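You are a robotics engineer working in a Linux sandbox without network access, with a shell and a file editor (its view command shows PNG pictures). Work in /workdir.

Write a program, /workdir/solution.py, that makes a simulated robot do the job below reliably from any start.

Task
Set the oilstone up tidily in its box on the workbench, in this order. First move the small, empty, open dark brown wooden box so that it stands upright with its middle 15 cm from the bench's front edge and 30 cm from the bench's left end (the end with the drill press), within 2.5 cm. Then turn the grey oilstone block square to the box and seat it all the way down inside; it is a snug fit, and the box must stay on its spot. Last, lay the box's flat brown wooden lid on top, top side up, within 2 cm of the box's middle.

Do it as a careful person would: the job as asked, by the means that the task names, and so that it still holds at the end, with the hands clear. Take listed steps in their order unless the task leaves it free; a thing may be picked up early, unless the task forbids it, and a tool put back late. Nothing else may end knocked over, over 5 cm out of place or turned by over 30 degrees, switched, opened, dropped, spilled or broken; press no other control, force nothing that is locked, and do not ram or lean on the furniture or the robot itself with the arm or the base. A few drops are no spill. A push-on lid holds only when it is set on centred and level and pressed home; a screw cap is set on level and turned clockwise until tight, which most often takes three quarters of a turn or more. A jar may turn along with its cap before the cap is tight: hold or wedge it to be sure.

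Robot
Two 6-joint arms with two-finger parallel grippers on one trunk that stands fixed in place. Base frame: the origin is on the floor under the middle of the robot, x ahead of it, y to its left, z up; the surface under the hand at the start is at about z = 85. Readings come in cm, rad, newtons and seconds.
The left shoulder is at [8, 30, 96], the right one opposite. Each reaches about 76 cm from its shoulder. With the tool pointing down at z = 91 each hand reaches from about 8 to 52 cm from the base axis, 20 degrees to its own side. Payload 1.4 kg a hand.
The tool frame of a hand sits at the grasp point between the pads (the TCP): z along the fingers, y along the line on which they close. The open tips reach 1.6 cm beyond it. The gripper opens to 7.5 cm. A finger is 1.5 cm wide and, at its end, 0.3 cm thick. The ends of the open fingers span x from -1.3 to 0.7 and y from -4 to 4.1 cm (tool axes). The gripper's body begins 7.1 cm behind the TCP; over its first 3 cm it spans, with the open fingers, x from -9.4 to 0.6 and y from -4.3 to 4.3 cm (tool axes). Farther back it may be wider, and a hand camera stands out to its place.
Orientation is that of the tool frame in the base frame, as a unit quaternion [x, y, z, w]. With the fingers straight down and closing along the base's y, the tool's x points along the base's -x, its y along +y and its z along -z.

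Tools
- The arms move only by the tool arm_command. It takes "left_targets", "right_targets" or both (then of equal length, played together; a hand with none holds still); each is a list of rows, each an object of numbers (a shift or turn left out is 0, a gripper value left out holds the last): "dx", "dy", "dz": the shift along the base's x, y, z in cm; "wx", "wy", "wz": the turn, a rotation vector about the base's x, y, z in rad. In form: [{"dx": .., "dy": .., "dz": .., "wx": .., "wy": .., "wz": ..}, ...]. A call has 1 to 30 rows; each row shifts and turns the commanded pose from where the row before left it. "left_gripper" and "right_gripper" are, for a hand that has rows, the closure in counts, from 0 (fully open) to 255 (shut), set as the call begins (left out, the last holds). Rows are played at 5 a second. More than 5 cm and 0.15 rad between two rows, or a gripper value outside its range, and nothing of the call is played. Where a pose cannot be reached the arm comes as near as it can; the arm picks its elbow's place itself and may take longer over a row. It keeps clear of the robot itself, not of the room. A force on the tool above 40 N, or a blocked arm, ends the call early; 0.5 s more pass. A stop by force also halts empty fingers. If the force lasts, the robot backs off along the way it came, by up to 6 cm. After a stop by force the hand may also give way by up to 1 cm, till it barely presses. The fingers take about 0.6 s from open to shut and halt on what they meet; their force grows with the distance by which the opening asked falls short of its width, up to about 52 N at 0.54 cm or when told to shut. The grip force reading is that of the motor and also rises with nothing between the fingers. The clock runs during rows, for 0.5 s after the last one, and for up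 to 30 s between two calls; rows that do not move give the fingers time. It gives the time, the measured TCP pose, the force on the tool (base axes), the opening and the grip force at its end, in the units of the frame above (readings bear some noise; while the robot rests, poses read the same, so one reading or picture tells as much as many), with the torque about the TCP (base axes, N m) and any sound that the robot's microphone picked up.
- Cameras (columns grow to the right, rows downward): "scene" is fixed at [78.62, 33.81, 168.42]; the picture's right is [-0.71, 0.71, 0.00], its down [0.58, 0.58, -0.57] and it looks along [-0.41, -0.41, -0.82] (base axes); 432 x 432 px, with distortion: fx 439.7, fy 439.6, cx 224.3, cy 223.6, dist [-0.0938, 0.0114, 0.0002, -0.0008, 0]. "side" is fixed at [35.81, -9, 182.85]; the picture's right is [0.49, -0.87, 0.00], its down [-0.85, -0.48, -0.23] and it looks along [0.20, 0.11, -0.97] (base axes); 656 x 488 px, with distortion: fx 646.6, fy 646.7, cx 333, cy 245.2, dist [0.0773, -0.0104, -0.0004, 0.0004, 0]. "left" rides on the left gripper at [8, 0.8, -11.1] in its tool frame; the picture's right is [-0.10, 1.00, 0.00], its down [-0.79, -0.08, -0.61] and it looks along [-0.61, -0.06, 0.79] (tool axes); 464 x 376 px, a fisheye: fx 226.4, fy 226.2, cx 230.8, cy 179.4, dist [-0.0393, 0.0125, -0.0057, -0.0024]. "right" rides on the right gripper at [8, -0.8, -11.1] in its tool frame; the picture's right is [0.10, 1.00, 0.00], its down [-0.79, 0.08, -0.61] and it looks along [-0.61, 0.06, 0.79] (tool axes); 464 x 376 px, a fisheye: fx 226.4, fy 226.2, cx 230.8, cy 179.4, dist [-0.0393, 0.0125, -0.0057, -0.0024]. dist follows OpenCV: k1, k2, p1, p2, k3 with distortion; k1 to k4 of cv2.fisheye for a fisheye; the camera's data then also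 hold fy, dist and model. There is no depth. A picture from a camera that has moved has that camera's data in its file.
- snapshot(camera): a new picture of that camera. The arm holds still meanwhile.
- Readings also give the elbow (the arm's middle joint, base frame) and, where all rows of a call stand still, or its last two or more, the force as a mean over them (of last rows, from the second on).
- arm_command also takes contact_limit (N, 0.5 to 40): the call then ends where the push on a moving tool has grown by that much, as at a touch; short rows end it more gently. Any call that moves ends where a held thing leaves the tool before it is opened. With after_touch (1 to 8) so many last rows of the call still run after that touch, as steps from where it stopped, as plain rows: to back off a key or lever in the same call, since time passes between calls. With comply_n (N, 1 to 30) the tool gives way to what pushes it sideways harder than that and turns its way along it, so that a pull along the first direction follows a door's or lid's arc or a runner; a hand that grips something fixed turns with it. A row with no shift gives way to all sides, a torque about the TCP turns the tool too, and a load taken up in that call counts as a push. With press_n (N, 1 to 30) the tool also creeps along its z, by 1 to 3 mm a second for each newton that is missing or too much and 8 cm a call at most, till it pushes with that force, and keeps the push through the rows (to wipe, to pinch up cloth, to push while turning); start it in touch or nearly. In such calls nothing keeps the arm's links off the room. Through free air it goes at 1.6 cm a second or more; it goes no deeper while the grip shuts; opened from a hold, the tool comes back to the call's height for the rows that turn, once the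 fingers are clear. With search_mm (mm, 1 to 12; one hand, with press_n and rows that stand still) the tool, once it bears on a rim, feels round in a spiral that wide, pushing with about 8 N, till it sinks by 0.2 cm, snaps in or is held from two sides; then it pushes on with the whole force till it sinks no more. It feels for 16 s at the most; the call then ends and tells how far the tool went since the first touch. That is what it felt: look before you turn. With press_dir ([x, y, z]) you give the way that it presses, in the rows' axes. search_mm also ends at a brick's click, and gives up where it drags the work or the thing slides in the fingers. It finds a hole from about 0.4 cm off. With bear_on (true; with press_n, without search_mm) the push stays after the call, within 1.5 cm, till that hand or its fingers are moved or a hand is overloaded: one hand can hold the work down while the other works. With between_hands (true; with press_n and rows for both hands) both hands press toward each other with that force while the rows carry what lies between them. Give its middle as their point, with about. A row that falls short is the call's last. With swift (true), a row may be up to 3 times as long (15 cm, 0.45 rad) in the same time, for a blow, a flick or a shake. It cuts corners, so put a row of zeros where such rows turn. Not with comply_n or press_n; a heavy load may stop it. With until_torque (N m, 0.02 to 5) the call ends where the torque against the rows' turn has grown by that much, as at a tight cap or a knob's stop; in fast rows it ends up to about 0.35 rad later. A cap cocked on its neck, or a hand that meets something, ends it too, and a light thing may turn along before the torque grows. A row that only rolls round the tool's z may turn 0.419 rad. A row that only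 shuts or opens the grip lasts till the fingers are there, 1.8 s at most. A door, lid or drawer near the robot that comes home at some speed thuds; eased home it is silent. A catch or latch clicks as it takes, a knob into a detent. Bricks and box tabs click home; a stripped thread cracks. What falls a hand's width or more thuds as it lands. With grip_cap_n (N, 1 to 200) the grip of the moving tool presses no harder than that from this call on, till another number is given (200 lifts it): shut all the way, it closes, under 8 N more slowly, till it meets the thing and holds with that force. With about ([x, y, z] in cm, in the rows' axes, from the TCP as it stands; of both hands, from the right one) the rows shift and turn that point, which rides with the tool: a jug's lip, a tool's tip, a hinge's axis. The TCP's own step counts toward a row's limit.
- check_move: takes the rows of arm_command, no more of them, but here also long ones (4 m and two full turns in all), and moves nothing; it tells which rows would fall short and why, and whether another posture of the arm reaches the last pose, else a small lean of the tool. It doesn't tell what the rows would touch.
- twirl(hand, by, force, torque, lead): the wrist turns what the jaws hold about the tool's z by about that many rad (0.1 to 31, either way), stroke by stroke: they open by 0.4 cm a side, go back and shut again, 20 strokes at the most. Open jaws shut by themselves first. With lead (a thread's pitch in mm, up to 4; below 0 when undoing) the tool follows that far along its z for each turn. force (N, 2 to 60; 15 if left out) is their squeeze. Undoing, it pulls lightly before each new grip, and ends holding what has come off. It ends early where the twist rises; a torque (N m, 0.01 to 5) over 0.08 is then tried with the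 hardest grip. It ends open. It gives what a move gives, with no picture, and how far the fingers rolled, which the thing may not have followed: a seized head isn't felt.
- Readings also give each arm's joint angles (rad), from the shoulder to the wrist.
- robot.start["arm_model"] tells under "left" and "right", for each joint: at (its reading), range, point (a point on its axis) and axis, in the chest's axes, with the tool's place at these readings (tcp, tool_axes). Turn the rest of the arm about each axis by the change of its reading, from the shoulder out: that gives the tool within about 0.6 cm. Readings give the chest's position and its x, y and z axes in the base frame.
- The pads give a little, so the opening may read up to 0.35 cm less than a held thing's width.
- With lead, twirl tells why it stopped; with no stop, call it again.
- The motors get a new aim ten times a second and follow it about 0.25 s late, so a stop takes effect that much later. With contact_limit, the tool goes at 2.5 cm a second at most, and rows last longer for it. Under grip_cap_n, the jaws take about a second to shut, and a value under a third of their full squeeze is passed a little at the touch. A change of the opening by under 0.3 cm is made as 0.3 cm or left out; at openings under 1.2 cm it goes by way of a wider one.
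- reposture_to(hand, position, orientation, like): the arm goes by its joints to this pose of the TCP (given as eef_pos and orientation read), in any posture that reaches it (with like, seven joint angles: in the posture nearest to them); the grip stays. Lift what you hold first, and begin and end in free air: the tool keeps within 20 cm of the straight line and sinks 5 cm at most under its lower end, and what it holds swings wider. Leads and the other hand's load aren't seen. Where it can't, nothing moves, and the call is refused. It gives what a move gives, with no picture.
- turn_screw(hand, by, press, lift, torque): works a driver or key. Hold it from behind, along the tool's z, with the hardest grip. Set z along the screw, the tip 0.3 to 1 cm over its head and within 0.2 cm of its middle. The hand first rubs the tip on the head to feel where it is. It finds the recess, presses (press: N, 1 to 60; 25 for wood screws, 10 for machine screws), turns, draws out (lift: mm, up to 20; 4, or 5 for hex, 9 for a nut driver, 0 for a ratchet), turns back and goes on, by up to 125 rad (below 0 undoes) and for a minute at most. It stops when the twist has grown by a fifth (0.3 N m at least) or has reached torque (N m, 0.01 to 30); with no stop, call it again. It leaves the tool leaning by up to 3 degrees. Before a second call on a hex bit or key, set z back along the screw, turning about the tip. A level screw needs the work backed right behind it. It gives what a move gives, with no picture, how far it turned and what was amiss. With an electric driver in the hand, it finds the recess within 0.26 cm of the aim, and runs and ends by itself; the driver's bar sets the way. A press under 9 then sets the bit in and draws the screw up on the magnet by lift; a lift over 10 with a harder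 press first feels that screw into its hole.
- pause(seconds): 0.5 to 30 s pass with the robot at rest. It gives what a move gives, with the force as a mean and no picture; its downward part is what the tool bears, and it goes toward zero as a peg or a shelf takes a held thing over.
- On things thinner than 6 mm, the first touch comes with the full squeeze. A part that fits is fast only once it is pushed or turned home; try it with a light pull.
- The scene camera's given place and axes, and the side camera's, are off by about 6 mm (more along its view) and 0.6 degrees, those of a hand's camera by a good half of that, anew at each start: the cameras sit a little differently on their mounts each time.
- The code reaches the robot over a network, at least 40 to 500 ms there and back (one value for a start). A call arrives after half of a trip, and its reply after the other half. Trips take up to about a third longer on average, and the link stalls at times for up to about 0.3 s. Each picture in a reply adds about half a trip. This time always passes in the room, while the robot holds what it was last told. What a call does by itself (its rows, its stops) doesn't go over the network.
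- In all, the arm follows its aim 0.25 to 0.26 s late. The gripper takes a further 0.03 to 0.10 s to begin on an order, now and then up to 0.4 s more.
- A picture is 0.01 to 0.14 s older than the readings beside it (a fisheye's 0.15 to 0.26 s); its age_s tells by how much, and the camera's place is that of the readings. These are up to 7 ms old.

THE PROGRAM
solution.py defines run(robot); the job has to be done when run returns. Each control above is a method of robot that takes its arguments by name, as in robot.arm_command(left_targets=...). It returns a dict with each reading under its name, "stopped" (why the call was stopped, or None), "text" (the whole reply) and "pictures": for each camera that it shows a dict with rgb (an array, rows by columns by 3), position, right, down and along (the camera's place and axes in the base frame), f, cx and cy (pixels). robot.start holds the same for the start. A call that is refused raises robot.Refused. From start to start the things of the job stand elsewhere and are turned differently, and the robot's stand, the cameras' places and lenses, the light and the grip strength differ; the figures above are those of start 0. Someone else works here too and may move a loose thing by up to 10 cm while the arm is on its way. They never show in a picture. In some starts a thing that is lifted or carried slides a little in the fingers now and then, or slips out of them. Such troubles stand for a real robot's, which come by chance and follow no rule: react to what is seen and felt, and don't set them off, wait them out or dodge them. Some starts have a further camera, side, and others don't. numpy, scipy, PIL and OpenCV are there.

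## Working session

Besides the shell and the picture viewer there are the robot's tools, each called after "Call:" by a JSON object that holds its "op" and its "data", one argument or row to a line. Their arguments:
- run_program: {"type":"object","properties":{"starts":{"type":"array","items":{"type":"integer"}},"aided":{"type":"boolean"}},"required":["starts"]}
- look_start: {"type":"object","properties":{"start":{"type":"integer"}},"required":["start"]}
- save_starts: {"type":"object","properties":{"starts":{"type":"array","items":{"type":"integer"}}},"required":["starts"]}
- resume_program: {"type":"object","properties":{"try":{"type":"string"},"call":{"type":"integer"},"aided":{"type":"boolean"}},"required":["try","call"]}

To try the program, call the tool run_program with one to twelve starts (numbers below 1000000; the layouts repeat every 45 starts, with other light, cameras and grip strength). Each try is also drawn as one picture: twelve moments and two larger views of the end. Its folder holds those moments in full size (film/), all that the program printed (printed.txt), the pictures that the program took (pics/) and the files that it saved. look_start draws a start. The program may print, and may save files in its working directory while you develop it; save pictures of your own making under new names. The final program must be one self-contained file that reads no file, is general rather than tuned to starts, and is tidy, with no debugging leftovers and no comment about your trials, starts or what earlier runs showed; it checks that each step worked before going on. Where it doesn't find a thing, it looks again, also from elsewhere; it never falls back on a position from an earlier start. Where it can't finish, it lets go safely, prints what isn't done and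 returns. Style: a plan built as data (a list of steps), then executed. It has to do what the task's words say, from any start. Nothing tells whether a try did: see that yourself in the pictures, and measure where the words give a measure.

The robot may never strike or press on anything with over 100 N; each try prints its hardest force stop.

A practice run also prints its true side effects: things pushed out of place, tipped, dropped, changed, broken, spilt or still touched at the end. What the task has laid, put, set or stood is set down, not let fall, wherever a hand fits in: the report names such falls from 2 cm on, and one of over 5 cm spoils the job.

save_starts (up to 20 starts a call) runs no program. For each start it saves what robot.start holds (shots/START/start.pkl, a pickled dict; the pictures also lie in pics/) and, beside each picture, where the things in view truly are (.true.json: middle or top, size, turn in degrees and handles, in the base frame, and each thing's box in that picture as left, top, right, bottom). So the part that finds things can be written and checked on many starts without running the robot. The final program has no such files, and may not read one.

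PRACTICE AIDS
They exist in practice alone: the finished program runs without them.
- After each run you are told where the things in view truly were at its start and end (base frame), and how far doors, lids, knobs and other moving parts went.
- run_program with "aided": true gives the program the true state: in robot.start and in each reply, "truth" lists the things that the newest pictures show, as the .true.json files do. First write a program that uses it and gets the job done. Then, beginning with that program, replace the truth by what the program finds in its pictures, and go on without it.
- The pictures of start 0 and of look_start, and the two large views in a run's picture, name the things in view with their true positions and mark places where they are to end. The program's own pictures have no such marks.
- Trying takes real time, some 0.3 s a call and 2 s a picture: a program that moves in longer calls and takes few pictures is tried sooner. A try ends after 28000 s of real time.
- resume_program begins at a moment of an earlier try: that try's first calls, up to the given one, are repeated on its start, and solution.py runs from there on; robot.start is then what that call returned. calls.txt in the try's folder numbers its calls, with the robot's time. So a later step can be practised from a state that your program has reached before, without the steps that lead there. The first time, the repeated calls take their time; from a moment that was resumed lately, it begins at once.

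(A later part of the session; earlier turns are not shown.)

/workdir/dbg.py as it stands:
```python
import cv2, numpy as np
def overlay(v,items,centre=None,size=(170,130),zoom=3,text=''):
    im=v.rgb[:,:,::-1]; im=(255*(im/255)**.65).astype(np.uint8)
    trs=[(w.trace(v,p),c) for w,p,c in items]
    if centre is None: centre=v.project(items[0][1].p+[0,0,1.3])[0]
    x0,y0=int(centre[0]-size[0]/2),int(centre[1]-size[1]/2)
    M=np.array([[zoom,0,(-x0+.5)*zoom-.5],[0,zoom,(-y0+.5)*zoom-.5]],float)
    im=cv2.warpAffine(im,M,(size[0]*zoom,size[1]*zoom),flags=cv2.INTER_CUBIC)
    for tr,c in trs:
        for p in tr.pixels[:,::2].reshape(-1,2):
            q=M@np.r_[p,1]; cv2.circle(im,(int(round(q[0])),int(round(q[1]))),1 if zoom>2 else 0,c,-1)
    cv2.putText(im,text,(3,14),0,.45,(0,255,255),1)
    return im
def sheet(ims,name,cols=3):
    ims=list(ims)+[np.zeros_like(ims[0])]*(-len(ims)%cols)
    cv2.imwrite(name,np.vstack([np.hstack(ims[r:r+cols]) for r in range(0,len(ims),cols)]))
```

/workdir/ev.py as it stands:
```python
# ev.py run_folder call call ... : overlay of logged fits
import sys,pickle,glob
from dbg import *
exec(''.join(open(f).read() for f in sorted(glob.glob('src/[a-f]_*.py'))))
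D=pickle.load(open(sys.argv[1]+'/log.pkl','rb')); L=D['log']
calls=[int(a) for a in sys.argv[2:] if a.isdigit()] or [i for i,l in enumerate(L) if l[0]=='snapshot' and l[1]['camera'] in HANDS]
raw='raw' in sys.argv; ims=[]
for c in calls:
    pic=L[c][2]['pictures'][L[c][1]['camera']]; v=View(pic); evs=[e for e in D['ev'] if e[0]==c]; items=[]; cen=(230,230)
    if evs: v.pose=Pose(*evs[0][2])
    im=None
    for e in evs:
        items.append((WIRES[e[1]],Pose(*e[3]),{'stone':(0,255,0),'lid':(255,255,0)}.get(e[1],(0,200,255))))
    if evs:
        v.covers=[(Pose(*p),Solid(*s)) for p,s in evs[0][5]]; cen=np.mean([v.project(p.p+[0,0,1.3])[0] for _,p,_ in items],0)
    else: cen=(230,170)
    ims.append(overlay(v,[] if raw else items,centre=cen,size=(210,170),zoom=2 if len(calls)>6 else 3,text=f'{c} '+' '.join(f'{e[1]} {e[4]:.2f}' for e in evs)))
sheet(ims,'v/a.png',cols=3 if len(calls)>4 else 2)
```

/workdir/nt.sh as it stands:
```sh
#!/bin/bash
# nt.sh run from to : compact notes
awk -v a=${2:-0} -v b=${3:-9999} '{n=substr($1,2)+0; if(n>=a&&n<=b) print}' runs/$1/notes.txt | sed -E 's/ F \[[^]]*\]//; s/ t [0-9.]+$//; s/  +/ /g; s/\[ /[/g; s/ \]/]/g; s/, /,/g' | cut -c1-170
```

```bash
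cd /workdir && grep SURVEY runs/006_start7/notes.txt; ./nt.sh 006_start12 52 120 | grep -v "LOAD stone"; OMP_NUM_THREADS=1 python3 ev.py runs/006_start12 $(grep snap runs/006_start12/notes.txt | tail -9 | sed -E 's/\[([0-9]+)\].*/\1/')
```

```text
[6] SURVEY spot [54.38  3.58] box: [ 59.13 -14.55  85.  ] y129.5 l0.0 stone: [53.3  18.09 85.  ] y36.1 l0.0 lid: [ 52.44 -27.93  85.  ] y110.2 l0.0
[33] SURVEY spot [54.38  3.58] box: [54.78  3.22 85.  ] y151.3 l0.0 stone: [53.31 18.06 85.  ] y36.6 l0.0 lid: [ 52.44 -27.92  85.  ] y110.2 l0.0
[52] cmd l [3.92 -4.04 0.58] [0. -1. -16.1] -> [60.06,13.68,91.84] op 4.73 
[53] snap left box:[55.3,7.8,86.3],-130,t0 stone:[60.4,13.4,89.8],50,t1 lid:[44.5,-28.7,85.5],-32,t0
[53] SIGHT left box sc 0.61 n 55 d [-0.23 -0.15 0.06] rot [0.6 0.5 -0.3] off [-0.21 0.28 -0.12] slant [1.4 -0.3 0.]
[54] cmd l [0. 0. 1.] [0. 0. 0.] -> [60.03,13.66,93.08] op 4.73 
[54] miss [0.04 0.04 -0.26] [-0.1 -0.1 0.2]
[55] cmd l [-7.4 -5.89 0.56] [-0.1 11.6 -0.7] -> [52.89,7.86,93.7] op 4.73 
[55] miss [-0.26 -0.09 -0.06] [-0.1 1. 0.1]
[56] snap left box:[55.3,7.8,86.3],-130,t0 stone:[52.9,7.7,91.6],50,t10 lid:[44.5,-28.7,85.5],-32,t0
[56] SIGHT left box sc 0.58 n 33 d [-0.04 -0.04 0.08] rot [-0.8 0.7 0.5] off [-0.27 0.2 -0.22] slant [2.2 -1. 0.]
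[57] cmd l [1.19 0.04 -0.95] [-0.8 1.6 0.6] -> [53.99,7.97,92.72] op 4.73 
[57] miss [0.1 -0.05 0.02] [-0.5 -0.1 -0.]
[58] snap left box:[55.3,7.8,86.3],-130,t0 stone:[53.9,7.5,90.7],50,t12 lid:[44.5,-28.7,85.5],-32,t0
[58] SIGHT left box sc 0.56 n 32 d [0.15 0.2 -0.05] rot [-0.4 -0.5 0.3] off [-0.36 -0.05 -0.16] slant [2.6 -0.5 -0.]
[59] cmd l [0.88 0.23 -0.72] [-0.8 -0.6 0.4] -> [54.99,8.3,92.3] op 4.73 
[60] cmd l [-0.11 -0.08 -0.27] [0.3 -0.2 -0.2] -> [54.82,8.07,91.88] op 4.73 
[61] cmd l [0.06 0.15 0.15] [0.1 -0.1 0.1] -> [54.87,8.31,91.91] op 4.73 
[61] miss [0.01 -0.09 0.12] [-0.2 -0. -0.2]
[62] snap left box:[55.3,7.8,86.3],-130,t0 stone:[54.8,7.9,89.7],51,t12 lid:[44.5,-28.7,85.5],-32,t0
[62] SIGHT left box sc 0.63 n 26 d [-0.01 -0.13 0.02] rot [0.1 0.1 0.4] off [-0.36 0.09 -0.19] slant [2.5 -0.6 0.]
[63] cmd l [0.15 -0.22 -0.6] [-0. 0.1 0.2] -> [54.96,8.07,91.36] op 4.73 
[63] miss [0.06 0.01 -0.06] [0.1 0.3 0.3]
[64] snap left box:[55.3,7.8,86.3],-130,t0 stone:[55.0,7.8,89.3],51,t11 lid:[44.5,-28.7,85.5],-32,t0
[65] cmd l [1.33 0.12 -0.14] [0.1 0.3 0.3] -> [56.21,8.06,91.15] op 4.73 
[66] snap left box:[55.7,7.5,86.3],-130,t0 stone:[56.1,7.5,89.1],51,t12 lid:[44.5,-28.7,85.5],-32,t0
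[67] cmd l [0.06 0.11 -0.72] [0.1 -1.7 -0.] -> [56.22,8.15,90.27] op 4.73 
[68] snap left box:[56.0,7.6,86.3],-129,t0 stone:[56.1,7.6,88.1],51,t11 lid:[44.5,-28.7,85.5],-32,t0
[69] cmd l [-0.64 -0.03 -0.35] [1. -10.4 0.3] -> [55.57,8.29,89.9] op 4.73 
[70] snap left box:[55.9,8.0,86.3],-129,t0 stone:[55.9,8.0,87.8],51,t1 lid:[44.5,-28.7,85.5],-32,t0
[71] cmd l [0. 0. -0.45] [0. 0. 0.] -> [55.72,8.17,89.62] op 4.73 
[72] cmd l [-0.09 0.05 -0.45] [0. 0. 0.] -> [55.95,8.11,89.56] op 4.73 
[73] cmd l [-0.2 0.08 -0.45] [0. 0. 0.] -> [55.9,8.14,89.62] op 4.73 
[74] cmd l [0. 0. 0.9] [0. 0. 0.] -> [55.62,8.25,89.68] op 4.73 
[75] snap left box:[56.0,7.9,86.3],-130,t0 stone:[56.0,8.0,87.6],50,t1 lid:[44.5,-28.7,85.5],-32,t0
[76] cmd l [0. 0. 0.] [0. 0. 0.] 0 -> [55.8,8.18,90.36] op 7.51 
[77] cmd l [-1.51 1.31 6.] [0. 0. 0.] -> [54.39,9.53,96.31] op 7.51 
[78] snap left box:[56.0,8.0,86.3],-130,t0 stone:[55.9,8.0,86.8],50,t0 lid:[44.5,-28.7,85.5],-32,t0
[79] snap left box:[56.0,8.0,86.3],-130,t0 stone:[55.9,8.0,86.8],50,t0 lid:[44.5,-28.7,85.5],-32,t0
[79] SIGHT left filled sc 0.82 n 40 d [0.79 0.42 -0.02] rot [1. -0.7 0.2] off [-1.01 -0.14 -0.17] slant [1.6 0.1 -0.]
[79] PICK lid right cost 2.4 tilt 45 twist 34 slack 24.5 -> twist 12 slack 3.7 [55.12 7.78 88.1] y-130.1 l0.0
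[80] cmd l [-33.41 23.48 3.71] [17.2 40.3 37.9] -> [20.88,33.13,100.52] op 7.51 
[81] cmd r [16.19 8.25 -2.15] [-12.4 -42.8 -30.2] -> [37.54,-24.96,98.89] op 7.51 
[82] cmd r [2.61 -1.46 -4.06] [0.3 0. -0.] -> [40.1,-26.55,94.67] op 7.51 
[82] miss [0.05 0.13 0.16] [0.5 0.1 0.3]
[83] snap right box:[56.0,8.0,86.3],-130,t0 stone:[55.9,8.0,86.8],50,t0 lid:[44.5,-28.7,85.5],-32,t0
[83] SIGHT right lid sc 0.76 n 27 d [0.87 0.25 -0.2] rot [2. -0.7 -1.7] off [-0.74 0.09 0.19] slant [-2. 0.8 0.]
[84] cmd r [2.47 -0.97 -3.96] [2.4 -0.6 -1.2] -> [42.57,-27.36,90.78] op 7.51 
[84] miss [0.06 -0.13 -0.14] [0.3 -0.1 -0.3]
[85] snap right box:[56.0,8.0,86.3],-130,t0 stone:[55.9,8.0,86.8],50,t0 lid:[44.5,-28.7,85.5],-32,t0
[85] SIGHT right lid sc 0.81 n 27 d [0.04 0.02 0.03] rot [-0.2 -0. -0.1] off [-0.78 0.05 0.16] slant [-1.8 0.8 0.]
[86] cmd r [0.88 -0.66 -2.03] [0.1 -0.2 -0.2] -> [43.5,-28.09,88.67] op 7.51 
[86] miss [0.01 0.09 -0.] [-0.3 -0.2 0.1]
[87] snap right box:[56.0,8.0,86.3],-130,t0 stone:[55.9,8.0,86.8],50,t0 lid:[44.5,-28.7,85.5],-32,t0
[87] SIGHT right lid sc 0.84 n 27 d [0. 0.02 0.03] rot [-0.1 -0.1 0.1] off [-0.77 0.03 0.13] slant [-1.7 0.9 0.]
[88] cmd r [0.8 -0.49 -1.92] [-0.4 -0.4 0.3] -> [44.26,-28.61,86.83] op 7.51 
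[89] cmd r [0.08 0.08 -0.14] [-0.3 0.3 -0.1] -> [44.31,-28.43,86.64] op 7.51 
[89] miss [0.03 -0.1 0.05] [0. -0.1 -0.4]
[90] cmd r [0. 0. 0.] [0. 0. 0.] 255 -> [44.47,-28.48,86.67] op 6.37 
[91] cmd r [-0.84 0.55 3.] [0. -0. 0.] -> [43.6,-27.86,89.92] op 6.37 
[91] miss [0.03 -0.07 -0.25] [0. 0. -0.4]
[92] snap right box:[56.0,8.0,86.3],-130,t0 stone:[55.9,8.0,86.8],50,t0 lid:[43.7,-28.1,88.8],-32,t0
[92] LOAD lid sc 0.76 n 20 d [-0.13 0.05 -0.07] rot [-0.6 -0.3 -0.4] at [43.4 -28.08 88.32] y147.6 l0.3
[93] cmd r [0. 0. 2.] [-0. 0. -0.] -> [43.6,-27.88,91.92] op 6.37 
[93] miss [0.04 0.06 -0.06] [0. -0. -0.2]
[94] cmd r [3.44 6.06 -0.16] [-0.3 -0.4 16.4] -> [47.07,-22.01,91.54] op 6.37 
[95] cmd r [3.46 6.24 0.07] [-0.4 -0.7 16.8] -> [50.66,-15.8,91.47] op 6.37 
[96] cmd r [3.41 6.08 -0.02] [-0.4 -0.4 16.6] -> [54.31,-9.56,91.73] op 6.37 
[97] cmd r [3.35 5.91 -0.44] [-0.5 0.1 16.4] -> [57.73,-3.67,91.44] op 6.37 
[98] cmd r [3.55 6.12 -0.3] [-0.1 -0.2 16.1] -> [61.41,2.58,91.43] op 6.37 
[99] snap right box:[56.0,8.0,86.3],-130,t0 stone:[55.9,8.0,86.8],50,t0 lid:[61.8,2.6,89.9],49,t2
[99] LOAD lid sc 0.59 n 20 d [0. 0. 0.] rot [0. 0. 0.] at [61.05 3. 89.84] y-130.6 l0.3
[99] SIGHT right filled sc 0.73 n 39 d [0.05 0.59 0.69] rot [1.1 0.6 -0.5] off [-0.89 -0.45 -0.39] slant [-2.8 0.3 -0.]
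[100] cmd r [-5.82 5.26 0.68] [0.9 0.8 0.1] -> [55.57,7.7,91.85] op 6.37 
[100] miss [0.08 0.06 0.21] [0.5 -0.1 -0.7]
[101] snap right box:[56.0,8.0,86.3],-130,t0 stone:[55.9,8.0,86.8],50,t0 lid:[55.9,7.7,90.2],50,t1
[101] LOAD lid sc 0.66 n 20 d [0. 0. 0.] rot [0. 0. 0.] at [55.08 7.65 89.75] y-130.0 l0.5
[101] SIGHT right filled sc 0.67 n 33 d [-0.1 -0.11 0.02] rot [-3.2 2.6 0.] off [-1.07 -0.69 -0.46] slant [0.3 -2.3 -0.1]
[102] cmd r [0.22 0.35 -0.98] [-2.7 2.5 -0.5] -> [55.85,8.08,90.88] op 6.37 
[102] miss [-0.01 -0.08 -0.05] [-0.2 -0.2 0.1]
[103] cmd r [0. 0. -0.45] [0. 0. 0.] -> [55.88,8.19,90.78] op 6.37 
[104] cmd r [-0.02 -0.05 -0.45] [0. 0. 0.] -> [55.78,8.13,90.16] op 6.37 
[105] cmd r [0.04 -0.03 -0.45] [0. 0. 0.] -> [55.8,8.11,90.06] op 6.37 
[106] cmd r [0.03 -0.01 -0.45] [0. 0. 0.] -> [55.9,8.18,90.02] op 6.37 
[107] cmd r [0. 0. 0.76] [0. 0. 0.] -> [55.77,8.07,90.07] op 6.37 
[108] snap right box:[56.0,8.0,86.3],-130,t0 stone:[56.0,8.1,86.8],50,t0 lid:[56.0,8.0,88.4],49,t3
[108] LOAD lid sc 0.69 n 20 d [0. 0. 0.] rot [0. 0. 0.] at [55.09 7.8 87.87] y-130.7 l0.4
[109] cmd r [0. 0. 0.] [0. 0. 0.] 0 -> [55.77,8.08,90.1] op 7.47 
[110] cmd r [-1.32 -1.5 6.] [0. 0. 0.] -> [54.34,6.69,95.36] op 7.47 
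[111] snap right box:[56.0,8.0,86.3],-130,t0 stone:[56.0,8.1,86.8],50,t0 lid:[56.0,8.0,88.2],50,t0
[112] cmd r [-0.23 -0.26 2.15] [-0. -0. 0.] -> [54.11,6.43,97.43] op 7.47 
[113] cmd r [-33.11 -39.42 2.57] [-19.5 39. -45.6] -> [21.47,-33.08,101.1] op 7.47 
```

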